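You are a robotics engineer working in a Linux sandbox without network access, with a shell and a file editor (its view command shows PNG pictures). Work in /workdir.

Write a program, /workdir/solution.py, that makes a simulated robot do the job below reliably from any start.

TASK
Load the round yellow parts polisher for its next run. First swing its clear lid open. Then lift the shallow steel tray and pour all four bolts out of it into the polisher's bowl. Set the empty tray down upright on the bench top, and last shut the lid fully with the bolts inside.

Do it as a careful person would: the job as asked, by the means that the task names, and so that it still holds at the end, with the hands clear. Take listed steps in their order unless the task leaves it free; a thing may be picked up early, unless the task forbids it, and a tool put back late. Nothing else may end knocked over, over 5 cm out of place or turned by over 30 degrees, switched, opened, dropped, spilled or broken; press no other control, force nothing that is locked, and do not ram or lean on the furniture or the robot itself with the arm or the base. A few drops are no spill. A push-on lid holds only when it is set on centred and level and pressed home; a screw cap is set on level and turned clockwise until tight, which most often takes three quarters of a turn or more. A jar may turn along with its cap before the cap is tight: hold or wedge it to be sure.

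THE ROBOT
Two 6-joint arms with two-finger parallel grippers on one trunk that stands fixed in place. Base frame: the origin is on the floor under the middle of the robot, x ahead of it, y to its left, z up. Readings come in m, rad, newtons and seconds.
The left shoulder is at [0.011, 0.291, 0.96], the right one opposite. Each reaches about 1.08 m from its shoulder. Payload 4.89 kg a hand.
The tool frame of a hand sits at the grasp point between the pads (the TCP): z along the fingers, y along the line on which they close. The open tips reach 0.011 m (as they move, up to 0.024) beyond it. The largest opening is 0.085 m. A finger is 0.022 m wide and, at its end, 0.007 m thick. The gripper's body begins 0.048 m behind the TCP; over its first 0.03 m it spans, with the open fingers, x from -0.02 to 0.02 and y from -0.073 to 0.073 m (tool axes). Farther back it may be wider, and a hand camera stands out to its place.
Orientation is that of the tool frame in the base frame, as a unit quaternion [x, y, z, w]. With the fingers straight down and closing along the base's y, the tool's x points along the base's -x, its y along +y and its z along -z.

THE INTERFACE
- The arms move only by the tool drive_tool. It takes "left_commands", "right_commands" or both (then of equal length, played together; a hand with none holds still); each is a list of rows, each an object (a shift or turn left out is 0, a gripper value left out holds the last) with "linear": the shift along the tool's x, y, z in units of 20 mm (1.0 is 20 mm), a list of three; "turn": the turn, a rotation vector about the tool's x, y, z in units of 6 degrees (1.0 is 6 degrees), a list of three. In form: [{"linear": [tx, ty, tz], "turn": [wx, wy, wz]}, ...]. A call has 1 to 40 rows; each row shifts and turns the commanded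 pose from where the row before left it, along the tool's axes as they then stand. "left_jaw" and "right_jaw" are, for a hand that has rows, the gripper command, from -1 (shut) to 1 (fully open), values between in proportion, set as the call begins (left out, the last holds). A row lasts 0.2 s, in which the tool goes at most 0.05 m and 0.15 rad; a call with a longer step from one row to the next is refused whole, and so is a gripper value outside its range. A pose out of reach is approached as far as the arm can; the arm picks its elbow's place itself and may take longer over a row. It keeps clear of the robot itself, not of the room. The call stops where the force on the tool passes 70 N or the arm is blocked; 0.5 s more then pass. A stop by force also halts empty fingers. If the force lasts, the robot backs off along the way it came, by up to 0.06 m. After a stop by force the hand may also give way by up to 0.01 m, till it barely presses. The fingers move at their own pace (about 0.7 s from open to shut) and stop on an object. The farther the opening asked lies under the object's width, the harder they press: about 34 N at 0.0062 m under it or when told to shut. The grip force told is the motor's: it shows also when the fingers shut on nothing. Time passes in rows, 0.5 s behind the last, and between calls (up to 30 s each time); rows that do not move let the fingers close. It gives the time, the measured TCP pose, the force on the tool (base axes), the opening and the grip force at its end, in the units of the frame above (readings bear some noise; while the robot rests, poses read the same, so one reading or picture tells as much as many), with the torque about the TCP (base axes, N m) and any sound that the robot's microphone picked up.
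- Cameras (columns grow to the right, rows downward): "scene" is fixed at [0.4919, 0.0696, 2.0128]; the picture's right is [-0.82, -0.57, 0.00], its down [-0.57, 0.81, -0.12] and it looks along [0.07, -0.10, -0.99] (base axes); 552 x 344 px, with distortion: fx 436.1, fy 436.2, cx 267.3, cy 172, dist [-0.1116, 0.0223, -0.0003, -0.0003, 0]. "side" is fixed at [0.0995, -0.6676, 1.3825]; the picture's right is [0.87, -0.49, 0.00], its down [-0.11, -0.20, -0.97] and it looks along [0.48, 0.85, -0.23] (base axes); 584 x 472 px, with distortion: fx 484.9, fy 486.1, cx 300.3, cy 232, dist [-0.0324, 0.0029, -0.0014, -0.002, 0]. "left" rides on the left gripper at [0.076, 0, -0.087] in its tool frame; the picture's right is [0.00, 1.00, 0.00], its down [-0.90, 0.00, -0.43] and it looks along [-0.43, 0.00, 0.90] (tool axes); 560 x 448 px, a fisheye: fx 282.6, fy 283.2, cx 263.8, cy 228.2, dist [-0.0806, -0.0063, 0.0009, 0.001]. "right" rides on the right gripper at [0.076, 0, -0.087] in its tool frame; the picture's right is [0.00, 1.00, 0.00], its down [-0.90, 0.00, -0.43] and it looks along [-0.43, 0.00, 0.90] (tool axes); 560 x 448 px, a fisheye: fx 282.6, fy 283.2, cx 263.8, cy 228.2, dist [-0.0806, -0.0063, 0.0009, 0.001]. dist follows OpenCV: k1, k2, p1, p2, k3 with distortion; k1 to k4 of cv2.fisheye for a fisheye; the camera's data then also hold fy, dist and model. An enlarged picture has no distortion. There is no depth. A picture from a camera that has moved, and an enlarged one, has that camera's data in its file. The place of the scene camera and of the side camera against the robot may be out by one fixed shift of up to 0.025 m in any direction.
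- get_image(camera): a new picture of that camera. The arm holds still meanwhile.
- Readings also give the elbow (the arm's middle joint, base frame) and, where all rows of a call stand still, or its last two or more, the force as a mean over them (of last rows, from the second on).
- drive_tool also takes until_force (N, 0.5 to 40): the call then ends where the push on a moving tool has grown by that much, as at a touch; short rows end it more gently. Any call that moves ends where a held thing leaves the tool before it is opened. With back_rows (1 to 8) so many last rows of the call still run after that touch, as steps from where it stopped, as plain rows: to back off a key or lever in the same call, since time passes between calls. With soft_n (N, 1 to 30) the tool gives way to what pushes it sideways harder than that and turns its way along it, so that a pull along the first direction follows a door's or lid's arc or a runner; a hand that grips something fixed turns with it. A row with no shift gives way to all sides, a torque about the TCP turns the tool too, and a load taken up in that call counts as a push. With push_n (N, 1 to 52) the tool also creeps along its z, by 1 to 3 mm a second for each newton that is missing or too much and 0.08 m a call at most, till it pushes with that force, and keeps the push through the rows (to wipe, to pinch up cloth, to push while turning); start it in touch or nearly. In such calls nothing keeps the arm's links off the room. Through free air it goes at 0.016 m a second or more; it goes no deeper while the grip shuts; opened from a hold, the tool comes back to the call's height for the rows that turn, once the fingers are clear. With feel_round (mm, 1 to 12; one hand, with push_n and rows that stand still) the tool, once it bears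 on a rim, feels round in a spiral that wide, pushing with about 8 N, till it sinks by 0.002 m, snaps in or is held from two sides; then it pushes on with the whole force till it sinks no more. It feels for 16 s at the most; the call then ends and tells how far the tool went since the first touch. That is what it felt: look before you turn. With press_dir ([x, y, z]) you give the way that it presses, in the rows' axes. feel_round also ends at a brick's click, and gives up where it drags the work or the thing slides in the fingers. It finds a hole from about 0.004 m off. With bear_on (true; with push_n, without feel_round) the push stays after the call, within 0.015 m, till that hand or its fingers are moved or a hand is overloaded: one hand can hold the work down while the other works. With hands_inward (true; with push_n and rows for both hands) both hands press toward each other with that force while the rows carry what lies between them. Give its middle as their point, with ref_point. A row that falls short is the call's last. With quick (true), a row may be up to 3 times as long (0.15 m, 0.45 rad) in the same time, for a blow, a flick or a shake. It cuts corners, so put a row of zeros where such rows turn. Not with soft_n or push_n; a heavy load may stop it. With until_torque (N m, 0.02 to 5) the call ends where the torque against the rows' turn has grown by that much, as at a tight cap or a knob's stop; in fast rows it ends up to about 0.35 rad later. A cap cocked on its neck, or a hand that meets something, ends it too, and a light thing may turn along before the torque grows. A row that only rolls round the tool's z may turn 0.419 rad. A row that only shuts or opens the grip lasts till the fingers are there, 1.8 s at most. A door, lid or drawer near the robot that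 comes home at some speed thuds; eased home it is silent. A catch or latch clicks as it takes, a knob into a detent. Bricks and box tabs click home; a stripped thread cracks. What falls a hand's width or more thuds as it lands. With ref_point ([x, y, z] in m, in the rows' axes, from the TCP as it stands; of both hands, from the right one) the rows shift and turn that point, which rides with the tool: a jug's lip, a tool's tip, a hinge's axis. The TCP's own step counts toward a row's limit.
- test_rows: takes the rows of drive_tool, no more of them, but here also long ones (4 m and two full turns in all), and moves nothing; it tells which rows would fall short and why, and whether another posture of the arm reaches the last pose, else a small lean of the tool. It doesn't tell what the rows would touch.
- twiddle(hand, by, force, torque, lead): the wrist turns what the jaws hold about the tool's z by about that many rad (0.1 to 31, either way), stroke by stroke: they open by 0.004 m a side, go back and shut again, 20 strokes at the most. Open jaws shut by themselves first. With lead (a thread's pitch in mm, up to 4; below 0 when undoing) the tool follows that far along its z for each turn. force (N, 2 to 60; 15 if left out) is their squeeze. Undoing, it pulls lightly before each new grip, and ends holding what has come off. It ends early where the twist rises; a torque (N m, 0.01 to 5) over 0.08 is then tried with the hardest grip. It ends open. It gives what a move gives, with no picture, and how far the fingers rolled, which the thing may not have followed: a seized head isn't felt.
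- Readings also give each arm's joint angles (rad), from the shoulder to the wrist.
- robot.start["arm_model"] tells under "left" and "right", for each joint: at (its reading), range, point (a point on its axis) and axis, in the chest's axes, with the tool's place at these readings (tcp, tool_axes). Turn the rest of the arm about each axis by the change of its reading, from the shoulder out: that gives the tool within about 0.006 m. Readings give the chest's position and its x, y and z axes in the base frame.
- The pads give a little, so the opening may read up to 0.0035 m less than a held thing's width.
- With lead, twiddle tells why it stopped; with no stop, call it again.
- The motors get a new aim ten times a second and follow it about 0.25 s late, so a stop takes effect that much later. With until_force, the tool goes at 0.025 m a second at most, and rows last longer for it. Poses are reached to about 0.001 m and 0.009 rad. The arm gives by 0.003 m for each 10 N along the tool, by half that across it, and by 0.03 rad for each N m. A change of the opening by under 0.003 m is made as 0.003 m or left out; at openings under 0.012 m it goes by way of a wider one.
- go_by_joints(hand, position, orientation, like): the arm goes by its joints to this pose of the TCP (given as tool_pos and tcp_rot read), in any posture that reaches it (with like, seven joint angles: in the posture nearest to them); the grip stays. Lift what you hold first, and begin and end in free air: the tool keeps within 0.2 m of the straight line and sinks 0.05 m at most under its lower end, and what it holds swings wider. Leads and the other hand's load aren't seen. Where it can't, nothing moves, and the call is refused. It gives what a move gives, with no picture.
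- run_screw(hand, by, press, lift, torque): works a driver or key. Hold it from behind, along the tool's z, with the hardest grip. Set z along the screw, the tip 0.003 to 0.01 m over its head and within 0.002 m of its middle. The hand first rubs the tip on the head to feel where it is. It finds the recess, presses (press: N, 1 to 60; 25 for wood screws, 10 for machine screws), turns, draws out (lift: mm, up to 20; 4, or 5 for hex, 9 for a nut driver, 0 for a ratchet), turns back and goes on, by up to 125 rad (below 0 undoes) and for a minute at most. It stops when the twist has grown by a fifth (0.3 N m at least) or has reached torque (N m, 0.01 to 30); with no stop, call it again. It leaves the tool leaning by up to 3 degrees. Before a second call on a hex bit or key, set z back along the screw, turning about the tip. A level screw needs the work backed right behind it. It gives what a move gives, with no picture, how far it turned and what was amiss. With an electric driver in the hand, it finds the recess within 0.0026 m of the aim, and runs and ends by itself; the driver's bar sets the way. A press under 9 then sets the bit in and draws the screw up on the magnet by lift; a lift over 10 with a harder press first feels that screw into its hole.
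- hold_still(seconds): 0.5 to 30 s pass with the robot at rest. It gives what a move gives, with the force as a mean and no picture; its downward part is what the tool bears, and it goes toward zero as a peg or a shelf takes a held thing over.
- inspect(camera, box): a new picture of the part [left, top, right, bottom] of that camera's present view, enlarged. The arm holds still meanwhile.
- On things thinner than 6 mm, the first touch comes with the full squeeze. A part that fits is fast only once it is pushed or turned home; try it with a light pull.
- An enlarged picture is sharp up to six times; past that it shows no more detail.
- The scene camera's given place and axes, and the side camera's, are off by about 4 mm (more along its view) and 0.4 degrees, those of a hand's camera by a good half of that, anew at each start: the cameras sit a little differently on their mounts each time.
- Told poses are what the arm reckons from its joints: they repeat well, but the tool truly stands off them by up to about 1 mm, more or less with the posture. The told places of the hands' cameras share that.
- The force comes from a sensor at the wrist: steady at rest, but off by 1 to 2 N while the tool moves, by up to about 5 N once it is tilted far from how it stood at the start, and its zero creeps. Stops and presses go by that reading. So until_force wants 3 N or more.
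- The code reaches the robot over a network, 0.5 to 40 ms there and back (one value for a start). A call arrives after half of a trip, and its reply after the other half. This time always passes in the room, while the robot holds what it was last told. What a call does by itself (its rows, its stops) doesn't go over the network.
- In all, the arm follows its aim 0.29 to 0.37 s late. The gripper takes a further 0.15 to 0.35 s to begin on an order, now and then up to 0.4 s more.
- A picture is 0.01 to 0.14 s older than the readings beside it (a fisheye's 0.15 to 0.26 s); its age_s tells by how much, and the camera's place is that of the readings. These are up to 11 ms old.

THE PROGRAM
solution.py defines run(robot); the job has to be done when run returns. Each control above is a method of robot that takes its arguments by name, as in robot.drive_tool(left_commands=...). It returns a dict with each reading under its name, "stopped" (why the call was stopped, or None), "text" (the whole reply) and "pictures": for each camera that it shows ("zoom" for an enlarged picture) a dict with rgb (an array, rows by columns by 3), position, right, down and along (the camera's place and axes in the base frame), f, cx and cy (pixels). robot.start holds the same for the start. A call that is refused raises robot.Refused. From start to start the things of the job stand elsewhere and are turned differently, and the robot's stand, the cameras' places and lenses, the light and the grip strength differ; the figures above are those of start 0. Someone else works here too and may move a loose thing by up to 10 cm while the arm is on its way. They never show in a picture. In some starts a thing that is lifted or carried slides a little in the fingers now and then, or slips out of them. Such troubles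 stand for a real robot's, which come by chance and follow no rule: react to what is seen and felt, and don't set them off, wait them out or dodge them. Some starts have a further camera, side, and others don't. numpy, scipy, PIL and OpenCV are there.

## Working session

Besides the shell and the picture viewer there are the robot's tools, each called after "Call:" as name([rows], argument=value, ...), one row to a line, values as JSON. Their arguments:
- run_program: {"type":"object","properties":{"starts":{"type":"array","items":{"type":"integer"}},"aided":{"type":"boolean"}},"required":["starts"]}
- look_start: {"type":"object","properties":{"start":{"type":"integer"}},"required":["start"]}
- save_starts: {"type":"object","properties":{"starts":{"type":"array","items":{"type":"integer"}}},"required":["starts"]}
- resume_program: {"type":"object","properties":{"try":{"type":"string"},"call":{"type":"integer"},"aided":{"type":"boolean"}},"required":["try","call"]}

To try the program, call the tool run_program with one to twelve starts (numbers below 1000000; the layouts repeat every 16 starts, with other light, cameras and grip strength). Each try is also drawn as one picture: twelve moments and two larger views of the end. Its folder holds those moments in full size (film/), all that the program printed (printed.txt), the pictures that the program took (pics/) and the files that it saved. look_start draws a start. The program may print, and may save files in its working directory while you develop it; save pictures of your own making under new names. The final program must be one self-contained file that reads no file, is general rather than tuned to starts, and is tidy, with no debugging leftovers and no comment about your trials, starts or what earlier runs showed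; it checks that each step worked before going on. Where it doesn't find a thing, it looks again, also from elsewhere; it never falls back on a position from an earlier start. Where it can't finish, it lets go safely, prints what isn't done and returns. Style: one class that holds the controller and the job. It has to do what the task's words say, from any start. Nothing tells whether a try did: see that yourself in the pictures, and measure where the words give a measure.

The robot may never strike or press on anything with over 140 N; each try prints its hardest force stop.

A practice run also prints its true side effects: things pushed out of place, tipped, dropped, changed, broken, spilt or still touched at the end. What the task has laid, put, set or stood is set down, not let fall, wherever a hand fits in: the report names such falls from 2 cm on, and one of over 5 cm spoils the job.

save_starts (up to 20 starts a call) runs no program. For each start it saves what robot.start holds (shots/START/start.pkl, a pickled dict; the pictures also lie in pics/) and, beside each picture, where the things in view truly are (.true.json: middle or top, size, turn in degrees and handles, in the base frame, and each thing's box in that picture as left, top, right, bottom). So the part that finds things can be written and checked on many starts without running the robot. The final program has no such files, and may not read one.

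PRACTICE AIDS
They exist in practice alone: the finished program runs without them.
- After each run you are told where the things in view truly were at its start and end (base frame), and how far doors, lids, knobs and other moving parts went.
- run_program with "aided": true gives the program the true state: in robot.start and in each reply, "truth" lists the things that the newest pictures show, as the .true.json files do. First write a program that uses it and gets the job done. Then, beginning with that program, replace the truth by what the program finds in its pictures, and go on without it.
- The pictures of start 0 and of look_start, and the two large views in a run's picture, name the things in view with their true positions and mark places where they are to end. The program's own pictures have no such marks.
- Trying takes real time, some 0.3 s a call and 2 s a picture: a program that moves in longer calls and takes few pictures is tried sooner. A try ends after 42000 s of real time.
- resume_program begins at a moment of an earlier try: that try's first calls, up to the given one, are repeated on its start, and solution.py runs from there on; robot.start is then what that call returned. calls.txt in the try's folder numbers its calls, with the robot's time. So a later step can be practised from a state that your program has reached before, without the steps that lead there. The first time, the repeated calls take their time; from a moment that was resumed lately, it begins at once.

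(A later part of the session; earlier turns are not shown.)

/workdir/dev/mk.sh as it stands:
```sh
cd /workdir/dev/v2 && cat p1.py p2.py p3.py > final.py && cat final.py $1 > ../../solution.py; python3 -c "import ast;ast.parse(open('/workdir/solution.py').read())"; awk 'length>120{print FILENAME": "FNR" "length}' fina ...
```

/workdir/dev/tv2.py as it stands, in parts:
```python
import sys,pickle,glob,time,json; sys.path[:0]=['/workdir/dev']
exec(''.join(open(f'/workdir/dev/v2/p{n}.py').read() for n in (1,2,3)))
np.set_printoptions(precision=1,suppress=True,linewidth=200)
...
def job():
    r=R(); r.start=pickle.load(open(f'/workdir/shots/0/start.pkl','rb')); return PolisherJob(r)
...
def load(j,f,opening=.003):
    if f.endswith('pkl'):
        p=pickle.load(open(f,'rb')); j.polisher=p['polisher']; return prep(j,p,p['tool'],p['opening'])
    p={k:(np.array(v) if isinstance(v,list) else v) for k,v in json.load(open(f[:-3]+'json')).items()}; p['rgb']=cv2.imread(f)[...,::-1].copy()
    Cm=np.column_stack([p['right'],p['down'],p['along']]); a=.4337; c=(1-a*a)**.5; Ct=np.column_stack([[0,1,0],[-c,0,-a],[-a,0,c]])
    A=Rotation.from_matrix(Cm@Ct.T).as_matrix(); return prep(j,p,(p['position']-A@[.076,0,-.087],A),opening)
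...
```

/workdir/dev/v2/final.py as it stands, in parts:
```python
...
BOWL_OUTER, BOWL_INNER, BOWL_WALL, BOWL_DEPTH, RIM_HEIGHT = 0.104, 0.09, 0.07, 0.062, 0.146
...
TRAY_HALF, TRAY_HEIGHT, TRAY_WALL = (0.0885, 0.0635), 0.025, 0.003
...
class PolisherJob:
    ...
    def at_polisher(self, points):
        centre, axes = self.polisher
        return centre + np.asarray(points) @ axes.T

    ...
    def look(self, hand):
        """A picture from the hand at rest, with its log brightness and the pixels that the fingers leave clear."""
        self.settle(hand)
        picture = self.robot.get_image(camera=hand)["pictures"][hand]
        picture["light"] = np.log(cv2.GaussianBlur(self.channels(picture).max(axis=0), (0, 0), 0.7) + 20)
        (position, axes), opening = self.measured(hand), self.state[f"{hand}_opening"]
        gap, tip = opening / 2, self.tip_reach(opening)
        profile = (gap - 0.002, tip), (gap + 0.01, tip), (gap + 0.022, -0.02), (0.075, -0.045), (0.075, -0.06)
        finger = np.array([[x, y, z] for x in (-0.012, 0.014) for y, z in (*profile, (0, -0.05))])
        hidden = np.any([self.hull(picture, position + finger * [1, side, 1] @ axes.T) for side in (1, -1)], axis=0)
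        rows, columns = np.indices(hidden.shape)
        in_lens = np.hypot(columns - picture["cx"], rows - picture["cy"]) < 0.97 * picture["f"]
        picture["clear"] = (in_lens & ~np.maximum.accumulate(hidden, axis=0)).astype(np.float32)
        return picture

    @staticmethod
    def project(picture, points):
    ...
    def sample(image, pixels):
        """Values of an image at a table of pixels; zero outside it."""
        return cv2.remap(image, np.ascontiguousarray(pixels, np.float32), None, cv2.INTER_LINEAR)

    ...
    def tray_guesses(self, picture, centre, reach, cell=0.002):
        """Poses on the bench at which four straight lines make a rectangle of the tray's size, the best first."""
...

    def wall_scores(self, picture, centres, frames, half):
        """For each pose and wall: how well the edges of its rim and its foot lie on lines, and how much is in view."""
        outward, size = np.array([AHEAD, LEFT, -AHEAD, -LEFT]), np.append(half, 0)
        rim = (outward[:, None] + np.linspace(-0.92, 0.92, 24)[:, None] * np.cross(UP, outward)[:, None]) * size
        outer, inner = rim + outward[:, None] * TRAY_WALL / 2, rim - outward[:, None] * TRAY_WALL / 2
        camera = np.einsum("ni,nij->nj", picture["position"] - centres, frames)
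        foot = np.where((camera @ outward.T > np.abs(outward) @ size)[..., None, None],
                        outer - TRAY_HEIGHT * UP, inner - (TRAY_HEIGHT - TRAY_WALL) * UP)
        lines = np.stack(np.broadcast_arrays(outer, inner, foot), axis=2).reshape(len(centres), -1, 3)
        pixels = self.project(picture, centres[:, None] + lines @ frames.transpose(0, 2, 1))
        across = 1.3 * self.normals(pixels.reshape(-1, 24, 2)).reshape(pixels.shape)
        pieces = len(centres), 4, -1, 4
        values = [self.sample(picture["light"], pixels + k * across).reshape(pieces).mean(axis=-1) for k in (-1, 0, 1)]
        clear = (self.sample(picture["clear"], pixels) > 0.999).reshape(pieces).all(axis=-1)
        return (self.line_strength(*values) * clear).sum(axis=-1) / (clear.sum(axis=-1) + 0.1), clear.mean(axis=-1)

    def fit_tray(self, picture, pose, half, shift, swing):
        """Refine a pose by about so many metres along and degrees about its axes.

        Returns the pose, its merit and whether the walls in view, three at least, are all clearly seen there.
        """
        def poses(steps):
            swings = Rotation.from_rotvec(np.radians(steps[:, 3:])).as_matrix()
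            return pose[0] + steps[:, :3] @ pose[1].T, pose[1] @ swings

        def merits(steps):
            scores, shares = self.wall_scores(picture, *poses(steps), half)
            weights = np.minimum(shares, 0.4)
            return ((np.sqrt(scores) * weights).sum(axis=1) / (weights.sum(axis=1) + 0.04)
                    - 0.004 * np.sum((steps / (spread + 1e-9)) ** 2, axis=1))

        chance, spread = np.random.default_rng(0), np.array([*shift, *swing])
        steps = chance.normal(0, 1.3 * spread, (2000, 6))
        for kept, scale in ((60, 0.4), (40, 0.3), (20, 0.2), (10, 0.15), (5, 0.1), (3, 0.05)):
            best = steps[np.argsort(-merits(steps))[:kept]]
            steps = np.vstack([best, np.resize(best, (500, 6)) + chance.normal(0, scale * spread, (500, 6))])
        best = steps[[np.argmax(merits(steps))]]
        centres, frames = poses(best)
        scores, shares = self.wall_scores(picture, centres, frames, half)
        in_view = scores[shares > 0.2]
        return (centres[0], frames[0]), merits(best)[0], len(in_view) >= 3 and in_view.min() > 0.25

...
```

View /workdir/pics/m.png

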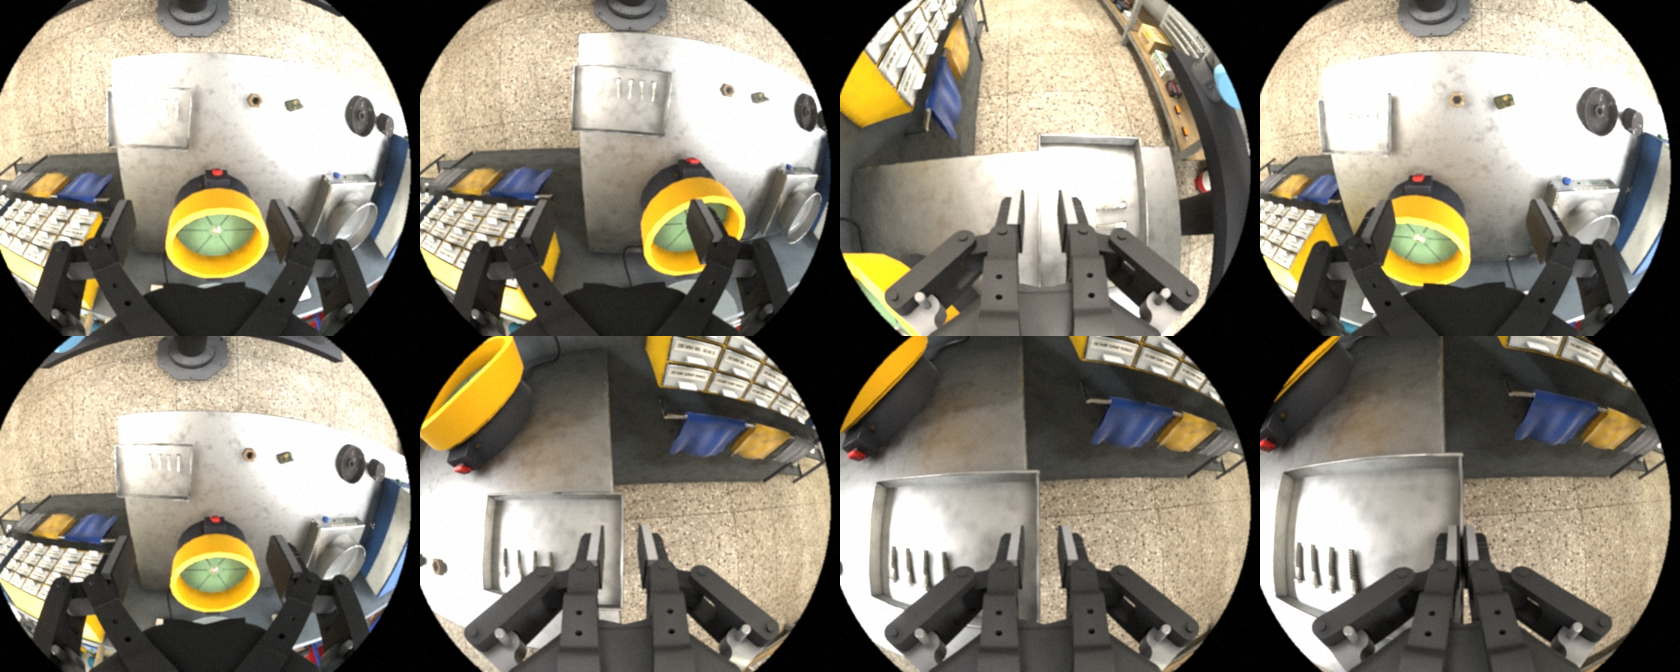

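```bash
cd /workdir; cp -r dev/v2 dev/v2_run018; python3 - <<'E'
def sub(f,a,b):
    s=open(f).read(); assert s.count(a)==1,(f,a,s.count(a)); open(f,'w').write(s.replace(a,b))
p1,p2,p3=(f'/workdir/dev/v2/p{n}.py' for n in (1,2,3))
sub(p2,'''        """A picture from the hand at rest, with its log brightness and the pixels that the fingers leave clear."""
''','''        """A picture from the hand at rest.

        It also holds its log brightness (light), the pixels that the fingers leave free (clear) and those
        of them that no glare burns out (readable).
        """
''')
sub(p2,'''        return picture

''','''        picture["readable"] = picture["clear"] * (cv2.erode(picture["light"], np.ones((5, 5))) < np.log(268))
        return picture

''')
sub(p2,'''def wall_scores(self, picture, centres, frames, half):''','''def wall_scores(self, picture, mask, centres, frames, half):''')
sub(p2,'''(self.sample(picture["clear"], pixels) > 0.999)''','''(self.sample(picture[mask], pixels) > 0.999)''')
sub(p2,'''self.wall_scores(picture, *poses(steps), half)''','''self.wall_scores(picture, "clear", *poses(steps), half)''')
sub(p2,'''self.wall_scores(picture, centres, frames, half)''','''self.wall_scores(picture, "readable", centres, frames, half)''')
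E
cat > dev/t45.py <<'E'
exec(open('/workdir/dev/tv2.py').read())
import os
np.set_printoptions(precision=2,suppress=True,linewidth=200)
j=job(); n=0
def verdict(p,k,pose):
    sc,sh=j.wall_scores(p,k,pose[0][None],pose[1][None],TRAY_HALF); v=sc[sh>.2]; return (len(v)>=3 and v.min()>.25),sc[0],sh[0]
for d in sorted(glob.glob('/workdir/runs/01[2-8]_start*'))[int(sys.argv[1])::2]:
    for f in sorted(glob.glob(d+'/*.pkl'))[3:]:
        q=pickle.load(open(f,'rb'))
        if q['opening']<.006 or q['along'][2]>-.6 or (q['opening']>.05 and q['tool'][1][2,2]>-.99): continue
        p=load(j,f); burnt=1-p['readable'].sum()/p['clear'].sum()
        if burnt<.003: continue
        n+=1
        gs=j.tray_guesses(p,j.at_polisher([-0.2,0,TRAY_HEIGHT-RIM_HEIGHT]),.38); kept=[]
        for g in gs:
            if all(np.linalg.norm(g[0]-k[0])>.02 for k in kept): kept.append(g)
        for k,g in enumerate(kept[:4]):
            pose,m,seen=j.fit_tray(p,g,TRAY_HALF,(0.004,0.004,0.002),(0,0,1.5)); a,b=verdict(p,'clear',pose),verdict(p,'readable',pose)
            if a[0]!=b[0] or (k and b[0]) or (k==0 and not b[0]): print(f[14:-9],k,round(burnt,2),round(q['opening'],2),((pose[0]-j.polisher[0])@j.polisher[1])[:2],round(m,2),int(a[0]),int(b[0]),a[1],b[1],b[2],flush=True)
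print('n',n)
E
(timeout 560 python3 dev/t45.py 0 > dev/a0.txt &  timeout 560 python3 dev/t45.py 1 > dev/a1.txt; wait); sort dev/a0.txt dev/a1.txt
```

```text
012_start14/04_s 2 0.08 0.09 [-0.31  0.3 ] 0.55 0 1 [0.34 0.52 0.21 0.25] [0.41 0.54 0.78 0.75] [0.83 0.94 0.17 0.28]
012_start14/05_ 0 0.12 0.02 [ 0.11 -0.21] 0.52 0 0 [0.36 0.13 0.6  0.16] [0.36 0.13 0.6  0.16] [1. 1. 1. 1.]
012_start14/05_ 1 0.12 0.02 [0.08 0.18] 0.63 1 1 [0.84 0.33 0.44 0.3 ] [0.84 0.33 0.44 0.31] [1.   1.   0.78 0.67]
012_start14/05_ 2 0.12 0.02 [-0.14 -0.07] 0.58 1 1 [0.29 0.45 0.51 0.32] [0.29 0.45 0.51 0.32] [1.   1.   0.44 1.  ]
012_start14/06_ 0 0.09 0.02 [-0.12 -0.06] 0.5 0 0 [0.41 0.27 0.29 0.19] [0.41 0.31 0.29 0.19] [1.   0.89 1.   1.  ]
012_start14/11_s 1 0.08 0.09 [-0.31  0.3 ] 0.56 0 1 [0.34 0.67 0.21 0.23] [0.41 0.67 0.7  0.63] [0.83 1.   0.17 0.28]
012_start15/05_ 0 0.05 0.02 [ 0.06 -0.21] 0.59 0 0 [0.86 0.14 0.37 0.27] [0.86 0.14 0.37 0.27] [1. 1. 1. 1.]
012_start15/06_ 0 0.06 0.02 [-0.27 -0.23] 0.57 0 0 [0.34 0.3  0.69 0.16] [0.34 0.32 0.69 0.16] [1.   0.61 0.94 1.  ]
012_start15/11_s 2 0.08 0.09 [-0.38  0.28] 0.5 0 1 [0.46 0.3  0.26 0.25] [0.94 0.3  0.26 0.33] [0.33 1.   1.   0.39]
012_start15/11_s 3 0.08 0.09 [-0.3   0.31] 0.55 0 1 [0.47 0.34 0.18 0.35] [0.46 0.48 0.88 0.95] [0.83 0.67 0.11 0.33]
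012_start17/04_s 1 0.11 0.09 [-0.31  0.24] 0.55 0 1 [0.39 0.56 0.1  0.32] [0.93 0.56 0.85 0.48] [0.33 1.   0.11 0.5 ]
012_start17/05_ 0 0.11 0.02 [-0.16  0.33] 0.52 0 0 [0.48 0.2  0.37 0.18] [0.48 0.2  0.41 0.18] [1.   1.   0.67 0.67]
012_start17/05_ 3 0.11 0.02 [ 0.06 -0.23] 0.6 1 1 [0.6  0.29 0.25 0.44] [0.6  0.29 0.25 0.48] [1.   1.   1.   0.89]
012_start17/06_ 0 0.12 0.02 [-0.16  0.03] 0.49 0 0 [0.25 0.29 0.33 0.19] [0.34 0.29 0.33 0.19] [0.67 1.   1.   1.  ]
012_start17/11_s 2 0.1 0.09 [-0.31  0.24] 0.55 0 1 [0.4  0.52 0.1  0.36] [0.94 0.54 0.85 0.53] [0.33 0.94 0.11 0.5 ]
012_start2/04_s 1 0.09 0.09 [-0.3   0.29] 0.54 0 1 [0.36 0.6  0.17 0.19] [0.43 0.6  0.68 0.7 ] [0.83 1.   0.17 0.22]
012_start2/05_ 0 0.06 0.02 [ 0.1  -0.22] 0.56 0 0 [0.32 0.11 0.62 0.49] [0.32 0.11 0.62 0.49] [1. 1. 1. 1.]
012_start2/06_ 0 0.02 0.02 [-0.14 -0.16] 0.48 0 0 [0.1  0.18 0.26 0.63] [0.1  0.18 0.26 0.63] [1. 1. 1. 1.]
012_start2/11_s 0 0.11 0.09 [-0.28 -0.13] 0.61 0 0 [0.08 0.51 0.6  0.57] [0.08 0.51 0.62 0.74] [1.   1.   0.94 0.67]
012_start2/12_s 0 0.12 0.09 [-0.28 -0.13] 0.64 0 0 [0.11 0.61 0.53 0.62] [0.11 0.79 0.58 0.81] [1.   0.67 0.89 0.67]
012_start7/05_ 0 0.04 0.02 [ 0.11 -0.21] 0.54 0 0 [0.36 0.13 0.59 0.34] [0.36 0.13 0.59 0.34] [1. 1. 1. 1.]
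012_start7/05_ 2 0.04 0.02 [-0.36 -0.19] 0.68 1 1 [0.91 0.42 0.35 0.37] [0.91 0.42 0.35 0.37] [0.44 1.   1.   0.83]
012_start7/06_ 0 0.08 0.02 [-0.32 -0.24] 0.59 0 0 [0.35 0.72 0.33 0.21] [0.35 0.72 0.33 0.23] [1.   1.   1.   0.89]
012_start7/06_ 1 0.08 0.02 [-0.26 -0.17] 0.67 1 1 [0.61 0.1  0.47 0.68] [0.68 0.1  0.47 0.68] [0.89 0.17 1.   1.  ]
012_start7/06_ 2 0.08 0.02 [-0.36 -0.19] 0.61 1 1 [0.45 0.33 0.36 0.47] [0.45 0.33 0.36 0.47] [0.78 0.94 1.   0.94]
012_start7/11_ 0 0.04 0.02 [ 0.11 -0.21] 0.53 0 0 [0.33 0.16 0.59 0.19] [0.33 0.16 0.59 0.19] [1. 1. 1. 1.]
012_start7/11_ 2 0.04 0.02 [-0.36 -0.19] 0.66 1 1 [0.77 0.4  0.36 0.37] [0.77 0.4  0.36 0.37] [0.5  1.   1.   0.83]
012_start7/12_ 0 0.08 0.02 [-0.26 -0.2 ] 0.59 0 0 [0.58 0.12 0.6  0.33] [0.58 0.12 0.6  0.33] [1.   0.44 1.   1.  ]
012_start7/12_ 3 0.08 0.02 [-0.36 -0.18] 0.61 1 1 [0.47 0.34 0.35 0.42] [0.47 0.34 0.35 0.42] [0.72 0.89 1.   0.94]
012_start7/17_s 3 0.14 0.08 [-0.21  0.35] 0.53 0 1 [0.34 0.21 0.36 0.27] [0.34 0.92 0.69 0.42] [1.   0.17 0.5  0.44]
012_start9/04_s 1 0.1 0.09 [-0.31 -0.11] 0.58 0 1 [0.33 0.16 0.6  0.4 ] [0.33 0.28 0.6  0.4 ] [1.   0.33 1.   1.  ]
012_start9/11_ 0 0.01 0.02 [-0.35 -0.2 ] 0.6 0 0 [0.48 0.69 0.32 0.16] [0.48 0.69 0.32 0.16] [0.94 1.   1.   0.94]
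012_start9/12_ 0 0.03 0.02 [-0.35 -0.16] 0.59 0 0 [0.37 0.59 0.35 0.24] [0.37 0.59 0.35 0.24] [0.61 1.   1.   0.83]
012_start9/17_s 3 0.09 0.09 [-0.11 -0.12] 0.52 1 1 [0.28 0.29 0.32 0.26] [0.28 0.29 0.32 0.26] [1.   1.   0.78 0.89]
013_start16/05_ 0 0.17 0.02 [ 0.05 -0.22] 0.54 0 0 [0.33 0.49 0.24 0.25] [0.33 0.49 0.24 0.21] [1.   1.   1.   0.94]
013_start23/04_s 3 0.09 0.09 [-0.22  0.35] 0.54 0 1 [0.34 0.2  0.4  0.32] [0.34 0.92 0.42 0.29] [1.   0.17 0.94 0.83]
013_start23/05_ 0 0.04 0.02 [ 0.1  -0.21] 0.52 0 0 [0.31 0.14 0.53 0.27] [0.31 0.14 0.53 0.27] [1.   1.   1.   0.89]
013_start23/05_ 2 0.04 0.02 [-0.37 -0.19] 0.63 1 1 [0.78 0.47 0.27 0.39] [0.78 0.47 0.27 0.39] [0.5  1.   1.   0.83]
013_start23/06_ 3 0.07 0.02 [-0.26 -0.16] 0.59 1 1 [0.33 0.   0.54 0.47] [0.46 0.   0.54 0.56] [0.61 0.   1.   0.83]
013_start23/08_s 3 0.11 0.09 [-0.22  0.35] 0.54 0 1 [0.33 0.2  0.41 0.3 ] [0.33 0.94 0.51 0.34] [1.   0.11 0.78 0.67]
013_start23/09_ 0 0.07 0.02 [ 0.11 -0.22] 0.51 0 0 [0.28 0.12 0.66 0.17] [0.28 0.12 0.66 0.17] [1. 1. 1. 1.]
013_start23/10_ 0 0.06 0.02 [-0.05 -0.16] 0.52 0 0 [0.11 0.17 0.33 0.67] [0.11 0.17 0.33 0.67] [1. 1. 1. 1.]
013_start23/12_s 3 0.12 0.09 [-0.22  0.35] 0.53 0 1 [0.34 0.2  0.38 0.28] [0.34 0.94 0.52 0.37] [1.   0.11 0.72 0.56]
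013_start23/13_ 0 0.06 0.02 [ 0.1  -0.22] 0.5 0 0 [0.27 0.12 0.67 0.15] [0.27 0.12 0.67 0.15] [1. 1. 1. 1.]
013_start23/13_ 3 0.06 0.02 [-0.2  0. ] 0.6 0 1 [0.47 0.6  0.43 0.14] [0.8  0.63 0.43 0.06] [0.22 0.72 1.   0.17]
013_start24/05_ 0 0.09 0.02 [ 0.04 -0.23] 0.6 0 0 [0.95 0.27 0.33 0.22] [0.95 0.27 0.33 0.22] [1. 1. 1. 1.]
013_start24/06_ 0 0.09 0.02 [-0.27 -0.14] 0.6 0 0 [0.19 0.27 0.69 0.45] [0.19 0.36 0.69 0.59] [1.   0.17 0.83 0.72]
013_start24/11_s 1 0.11 0.08 [-0.31  0.29] 0.54 0 1 [0.4  0.56 0.16 0.19] [0.48 0.56 0.44 0.64] [0.83 1.   0.17 0.22]
013_start26/04_s 2 0.1 0.09 [-0.3   0.31] 0.53 0 1 [0.46 0.27 0.18 0.31] [0.48 0.39 0.65 0.9 ] [0.83 0.67 0.06 0.33]
013_start26/05_ 0 0.02 0.02 [ 0.06 -0.21] 0.56 0 0 [0.75 0.17 0.36 0.22] [0.75 0.17 0.36 0.22] [1. 1. 1. 1.]
013_start26/06_ 0 0.0 0.02 [-0.13 -0.16] 0.45 0 0 [0.23 0.37 0.23 0.16] [0.23 0.37 0.23 0.16] [1. 1. 1. 1.]
013_start26/11_s 3 0.07 0.08 [-0.3   0.31] 0.52 0 1 [0.44 0.27 0.17 0.31] [0.45 0.34 0.75 0.94] [0.83 0.78 0.06 0.28]
013_start27/04_s 3 0.09 0.09 [-0.3   0.31] 0.55 0 1 [0.45 0.37 0.18 0.34] [0.47 0.49 0.   0.91] [0.83 0.72 0.   0.33]
013_start27/05_ 0 0.1 0.02 [ 0.06 -0.22] 0.62 0 0 [0.86 0.21 0.38 0.31] [0.86 0.21 0.38 0.31] [1. 1. 1. 1.]
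013_start27/06_ 0 0.06 0.02 [-0.09 -0.11] 0.52 0 0 [0.3  0.12 0.61 0.21] [0.3  0.12 0.61 0.21] [1. 1. 1. 1.]
013_start27/06_ 1 0.06 0.02 [-0.13  0.01] 0.6 1 1 [0.53 0.31 0.55 0.28] [0.53 0.31 0.55 0.28] [1.   1.   0.61 1.  ]
013_start28/05_ 0 0.13 0.02 [ 0.11 -0.22] 0.56 0 0 [0.38 0.1  0.7  0.29] [0.38 0.1  0.7  0.29] [1.   1.   1.   0.94]
013_start28/06_ 0 0.12 0.02 [-0.1  -0.16] 0.48 0 0 [0.09 0.13 0.25 0.67] [0.09 0.13 0.25 0.67] [1. 1. 1. 1.]
013_start28/06_ 3 0.12 0.02 [-0.27 -0.17] 0.79 1 1 [0.69 0.61 0.   0.75] [0.69 0.7  0.   0.75] [1.   0.5  0.   0.78]
013_start28/11_s 3 0.15 0.09 [-0.21  0.35] 0.52 0 1 [0.39 0.19 0.31 0.26] [0.4  0.94 0.59 0.5 ] [0.94 0.11 0.5  0.33]
013_start29/04_s 1 0.11 0.09 [-0.2   0.32] 0.51 0 1 [0.52 0.2  0.36 0.11] [0.52 0.26 0.41 0.84] [1.   0.5  0.83 0.11]
013_start29/04_s 2 0.11 0.09 [-0.31  0.29] 0.5 0 1 [0.38 0.36 0.17 0.2 ] [0.45 0.4  0.7  0.73] [0.83 0.89 0.17 0.22]
013_start29/05_ 0 0.15 0.02 [ 0.11 -0.21] 0.51 0 0 [0.33 0.11 0.64 0.17] [0.33 0.11 0.64 0.17] [1. 1. 1. 1.]
013_start29/06_ 0 0.14 0.02 [-0.15 -0.15] 0.4 0 0 [0.25 0.08 0.16 0.19] [0.28 0.1  0.16 0.19] [0.78 0.78 1.   1.  ]
013_start29/11_s 1 0.13 0.09 [-0.2   0.32] 0.5 0 1 [0.48 0.21 0.35 0.11] [0.48 0.31 0.39 0.87] [1.   0.44 0.83 0.11]
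013_start30/04_s 1 0.03 0.09 [-0.31  0.3 ] 0.58 0 1 [0.36 0.72 0.24 0.23] [0.36 0.72 0.5  0.31] [1.   1.   0.28 0.72]
013_start30/06_ 0 0.07 0.02 [-0.12 -0.06] 0.51 0 0 [0.4  0.3  0.29 0.21] [0.4  0.33 0.29 0.21] [1.   0.89 1.   1.  ]
013_start30/08_ 0 0.11 0.02 [ 0.06 -0.22] 0.61 0 0 [0.9  0.18 0.4  0.24] [0.9  0.18 0.4  0.24] [1. 1. 1. 1.]
013_start30/08_ 1 0.11 0.02 [-0.36  0.27] 0.54 0 1 [0.7  0.21 0.2  0.5 ] [0.7  0.27 0.63 0.9 ] [0.11 0.67 0.22 0.22]
013_start30/09_ 0 0.12 0.02 [-0.08 -0.11] 0.54 0 0 [0.37 0.15 0.65 0.24] [0.37 0.15 0.65 0.24] [1. 1. 1. 1.]
013_start30/14_s 1 0.08 0.09 [-0.31  0.3 ] 0.58 0 1 [0.35 0.72 0.24 0.24] [0.42 0.72 0.79 0.65] [0.83 1.   0.17 0.33]
013_start31/05_ 0 0.08 0.02 [ 0.07 -0.22] 0.6 0 0 [0.94 0.14 0.38 0.25] [0.94 0.14 0.38 0.25] [1. 1. 1. 1.]
013_start31/06_ 0 0.07 0.02 [-0.1  -0.12] 0.5 0 0 [0.24 0.14 0.63 0.16] [0.24 0.14 0.63 0.16] [1. 1. 1. 1.]
014_start23/04 3 0.09 0.09 [-0.22  0.35] 0.54 0 1 [0.34 0.2  0.4  0.32] [0.34 0.93 0.46 0.28] [1.   0.17 0.83 0.83]
014_start23/06 1 0.07 0.02 [-0.21 -0.22] 0.61 1 1 [0.32 0.54 0.56 0.25] [0.32 0.54 0.56 0.25] [0.83 0.33 1.   1.  ]
014_start32/05 0 0.11 0.02 [ 0.06 -0.22] 0.55 0 0 [0.36 0.48 0.23 0.27] [0.36 0.48 0.23 0.21] [1.   1.   1.   0.89]
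014_start32/06 0 0.1 0.02 [ 0.04 -0.2 ] 0.57 0 0 [0.19 0.31 0.25 0.75] [0.19 0.31 0.25 0.75] [1.   0.94 1.   1.  ]
014_start33/05 0 0.1 0.02 [-0.15  0.33] 0.52 0 0 [0.47 0.2  0.38 0.19] [0.47 0.2  0.42 0.18] [1.   1.   0.67 0.67]
014_start33/05 1 0.1 0.02 [ 0.07 -0.23] 0.62 1 1 [0.68 0.3  0.31 0.42] [0.68 0.3  0.31 0.46] [1.   1.   1.   0.89]
014_start33/06 0 0.11 0.02 [-0.17  0.3 ] 0.56 0 0 [0.44 0.67 0.13 0.3 ] [0.44 0.73 0.04 0.3 ] [0.44 0.5  0.5  1.  ]
014_start33/11 1 0.09 0.09 [-0.3   0.24] 0.58 0 1 [0.41 0.67 0.1  0.38] [0.94 0.69 0.78 0.6 ] [0.39 0.94 0.11 0.5 ]
014_start33/11 3 0.09 0.09 [-0.3  0.2] 0.58 0 1 [0.1  0.67 0.54 0.35] [0.38 0.67 0.64 0.6 ] [0.06 1.   0.83 0.44]
014_start34/04 0 0.1 0.09 [-0.27 -0.16] 0.7 0 0 [0.2  0.6  0.6  0.78] [0.2  0.6  0.62 0.78] [1.   1.   0.94 1.  ]
014_start34/05 0 0.0 0.02 [ 0.11 -0.22] 0.61 0 0 [0.37 0.14 0.67 0.54] [0.37 0.14 0.67 0.54] [1. 1. 1. 1.]
014_start34/06 0 0.07 0.02 [-0.17 -0.16] 0.54 0 0 [0.52 0.48 0.11 0.27] [0.52 0.48 0.11 0.27] [0.44 1.   1.   1.  ]
014_start35/04 1 0.09 0.09 [-0.3   0.29] 0.56 0 1 [0.38 0.67 0.19 0.2 ] [0.46 0.67 0.85 0.66] [0.83 1.   0.17 0.28]
014_start35/05 0 0.08 0.02 [ 0.03 -0.21] 0.53 0 0 [0.53 0.25 0.28 0.22] [0.53 0.25 0.28 0.22] [1. 1. 1. 1.]
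014_start35/06 0 0.08 0.02 [-0.29 -0.22] 0.5 0 0 [0.24 0.23 0.63 0.12] [0.24 0.25 0.63 0.12] [1.   0.67 1.   1.  ]
014_start35/11 2 0.1 0.09 [-0.3  0.3] 0.54 0 1 [0.38 0.54 0.2  0.21] [0.46 0.54 0.81 0.56] [0.83 1.   0.17 0.33]
014_start36/05 0 0.08 0.02 [ 0.07 -0.22] 0.64 0 0 [0.94 0.13 0.41 0.57] [0.94 0.13 0.41 0.57] [1. 1. 1. 1.]
014_start36/06 0 0.09 0.02 [-0.15 -0.11] 0.48 0 0 [0.17 0.24 0.58 0.12] [0.17 0.24 0.58 0.12] [1.   0.94 1.   1.  ]
015_start27/11 3 0.15 0.02 [ 0.02 -0.23] 0.51 1 1 [0.31 0.28 0.48 0.26] [0.31 0.28 0.48 0.26] [1.   1.   0.83 0.72]
015_start27/12 0 0.12 0.02 [-0.15  0.32] 0.48 0 0 [0.36 0.27 0.4  0.09] [0.36 0.27 0.39 0.12] [1.   1.   0.44 0.56]
015_start27/12 3 0.12 0.02 [-0.23  0.1 ] 0.64 1 1 [0.51 0.38 0.   0.73] [0.51 0.38 0.   0.73] [1.   0.61 0.   0.67]
015_start27/15 3 0.1 0.09 [-0.28  0.02] 0.6 1 1 [0.3  0.41 0.62 0.29] [0.3  0.41 0.62 0.29] [1. 1. 1. 1.]
015_start27/16 0 0.1 0.02 [ 0.04 -0.22] 0.5 0 0 [0.32 0.24 0.35 0.25] [0.32 0.24 0.35 0.25] [1. 1. 1. 1.]
015_start27/17 0 0.09 0.02 [-0.08 -0.11] 0.54 0 0 [0.41 0.13 0.6  0.22] [0.41 0.13 0.6  0.22] [1. 1. 1. 1.]
015_start27/17 1 0.09 0.02 [-0.14  0.02] 0.6 1 1 [0.39 0.41 0.45 0.35] [0.39 0.41 0.54 0.35] [1.   1.   0.28 1.  ]
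015_start27/22 0 0.13 0.02 [ 0.08 -0.14] 0.58 0 0 [0.54 0.17 0.46 0.32] [0.67 0.17 0.46 0.37] [0.78 1.   1.   0.78]
015_start27/22 1 0.13 0.02 [ 0.04 -0.22] 0.58 1 1 [0.36 0.55 0.29 0.28] [0.36 0.55 0.32 0.27] [1.   1.   0.67 0.83]
015_start27/23 0 0.15 0.02 [-0.09 -0.12] 0.54 0 0 [0.32 0.16 0.35 0.49] [0.32 0.16 0.35 0.49] [1. 1. 1. 1.]
015_start33/04 3 0.06 0.09 [-0.3   0.21] 0.58 0 1 [0.13 0.53 0.54 0.33] [0.7  0.53 0.54 0.52] [0.06 1.   1.   0.56]
015_start33/06 1 0.09 0.09 [-0.3   0.24] 0.58 0 1 [0.41 0.69 0.1  0.38] [0.94 0.69 0.84 0.57] [0.39 1.   0.11 0.5 ]
015_start33/06 2 0.09 0.09 [-0.3  0.2] 0.59 0 1 [0.11 0.72 0.56 0.37] [0.46 0.75 0.56 0.63] [0.06 0.94 1.   0.44]
015_start33/07 0 0.11 0.02 [-0.14  0.32] 0.53 0 0 [0.33 0.26 0.47 0.16] [0.33 0.26 0.67 0.12] [1.   1.   0.56 0.67]
015_start33/07 1 0.11 0.02 [ 0.07 -0.23] 0.63 1 1 [0.67 0.3  0.36 0.42] [0.67 0.3  0.36 0.46] [1.   1.   1.   0.89]
015_start33/08 0 0.12 0.02 [-0.18  0.3 ] 0.56 0 0 [0.49 0.72 0.1  0.25] [0.49 0.72 0.03 0.25] [0.5 0.5 0.5 1. ]
015_start33/10 1 0.08 0.09 [-0.3   0.29] 0.62 1 1 [0.4  0.39 0.42 0.43] [0.47 0.39 0.64 0.59] [0.78 1.   0.61 0.5 ]
015_start33/16 0 0.13 0.02 [-0.14  0.32] 0.52 0 0 [0.33 0.24 0.47 0.17] [0.33 0.23 0.69 0.13] [1.   0.83 0.61 0.67]
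015_start33/16 1 0.13 0.02 [ 0.07 -0.23] 0.6 1 1 [0.57 0.27 0.31 0.43] [0.57 0.27 0.31 0.47] [1.   1.   1.   0.89]
015_start33/17 0 0.11 0.02 [-0.15  0.02] 0.5 0 0 [0.21 0.29 0.36 0.21] [0.3  0.29 0.36 0.21] [0.61 1.   1.   1.  ]
015_start33/22 1 0.09 0.09 [-0.3   0.24] 0.58 0 1 [0.41 0.67 0.1  0.36] [0.91 0.67 0.84 0.55] [0.39 1.   0.11 0.5 ]
017_start37/05 0 0.08 0.02 [ 0.06 -0.21] 0.61 0 0 [0.89 0.23 0.37 0.25] [0.89 0.23 0.37 0.25] [1. 1. 1. 1.]
017_start37/05 3 0.08 0.02 [-0.35  0.28] 0.66 0 1 [0.56 0.75 0.7  0.2 ] [0.66 0.53 0.7  0.36] [0.72 0.06 0.44 0.33]
017_start37/06 0 0.12 0.02 [-0.08 -0.11] 0.47 0 0 [0.25 0.05 0.62 0.21] [0.25 0.05 0.62 0.21] [1. 1. 1. 1.]
017_start37/06 2 0.12 0.02 [-0.27  0.15] 0.57 0 1 [0.2  0.28 0.57 0.38] [0.33 0.   0.84 0.45] [0.5  0.   0.44 0.44]
017_start39/04 0 0.3 0.09 [-0.24 -0.15] 0.62 0 1 [0.46 0.14 0.69 0.51] [0.46 0.5  0.69 0.51] [1.   0.17 1.   1.  ]
018_start37/05 0 0.08 0.02 [ 0.06 -0.21] 0.59 0 0 [0.83 0.23 0.36 0.25] [0.83 0.23 0.36 0.25] [1. 1. 1. 1.]
018_start37/05 3 0.08 0.02 [-0.35  0.29] 0.67 0 1 [0.56 0.89 0.71 0.21] [0.68 0.89 0.71 0.44] [0.72 0.06 0.44 0.28]
018_start37/06 0 0.12 0.02 [-0.08 -0.11] 0.47 0 0 [0.33 0.05 0.59 0.22] [0.33 0.05 0.59 0.22] [1. 1. 1. 1.]
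018_start37/06 3 0.12 0.02 [-0.24  0.03] 0.8 1 1 [0.76 0.76 0.   0.58] [0.76 0.76 0.   0.58] [1.   0.67 0.   0.61]
018_start39/04 0 0.29 0.09 [-0.24 -0.14] 0.63 0 1 [0.5  0.14 0.67 0.51] [0.5  0.53 0.67 0.51] [1.   0.17 1.   1.  ]
018_start39/06 0 0.18 0.02 [ 0.11 -0.22] 0.53 0 0 [0.33 0.15 0.55 0.31] [0.33 0.15 0.55 0.31] [1.   1.   1.   0.94]
018_start39/06 1 0.18 0.02 [-0.37 -0.18] 0.64 1 1 [0.76 0.56 0.27 0.33] [0.76 0.56 0.27 0.37] [0.5  1.   1.   0.72]
018_start39/07 0 0.35 0.09 [-0.24 -0.14] 0.55 0 1 [0.48 0.05 0.68 0.27] [0.48 0.   0.68 0.3 ] [1.   0.   1.   0.83]
018_start39/09 0 0.12 0.02 [ 0.12 -0.23] 0.55 0 0 [0.33 0.11 0.63 0.46] [0.33 0.11 0.63 0.46] [1. 1. 1. 1.]
018_start39/10 0 0.07 0.02 [-0.17 -0.15] 0.52 0 0 [0.34 0.22 0.44 0.18] [0.37 0.04 0.44 0.18] [0.89 0.11 1.   1.  ]
018_start39/16 3 0.28 0.09 [-0.21  0.36] 0.46 0 1 [0.34 0.17 0.25 0.18] [0.34 0.65 0.45 0.45] [1.   0.11 0.5  0.28]
018_start49/04 2 0.05 0.08 [-0.3   0.23] 0.57 0 1 [0.41 0.6  0.11 0.35] [0.82 0.6  0.88 0.53] [0.44 1.   0.11 0.5 ]
018_start50/04 1 0.08 0.09 [-0.3   0.29] 0.54 0 1 [0.28 0.66 0.22 0.19] [0.31 0.66 0.71 0.65] [0.78 1.   0.17 0.28]
018_start50/05 0 0.08 0.02 [ 0.11 -0.22] 0.58 0 0 [0.32 0.09 0.66 0.53] [0.32 0.09 0.66 0.53] [1. 1. 1. 1.]
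018_start50/06 0 0.06 0.02 [-0.16 -0.17] 0.54 0 0 [0.11 0.12 0.64 0.62] [0.11 0.12 0.64 0.62] [1.   1.   0.44 0.94]
018_start50/12 1 0.09 0.08 [-0.3   0.29] 0.52 0 1 [0.32 0.57 0.19 0.19] [0.36 0.63 0.67 0.67] [0.78 0.89 0.17 0.28]
n 66
n 67
```

```bash
cd /workdir; cp dev/v2_run018/p[123].py dev/v2/; sh dev/mk.sh; grep -c -E "pickle|open\(|Dbg" solution.py; md5sum solution.py
```

```text
1039 final.py
0
061f9c7f6755c6bb88611729aa1fd321  solution.py
```

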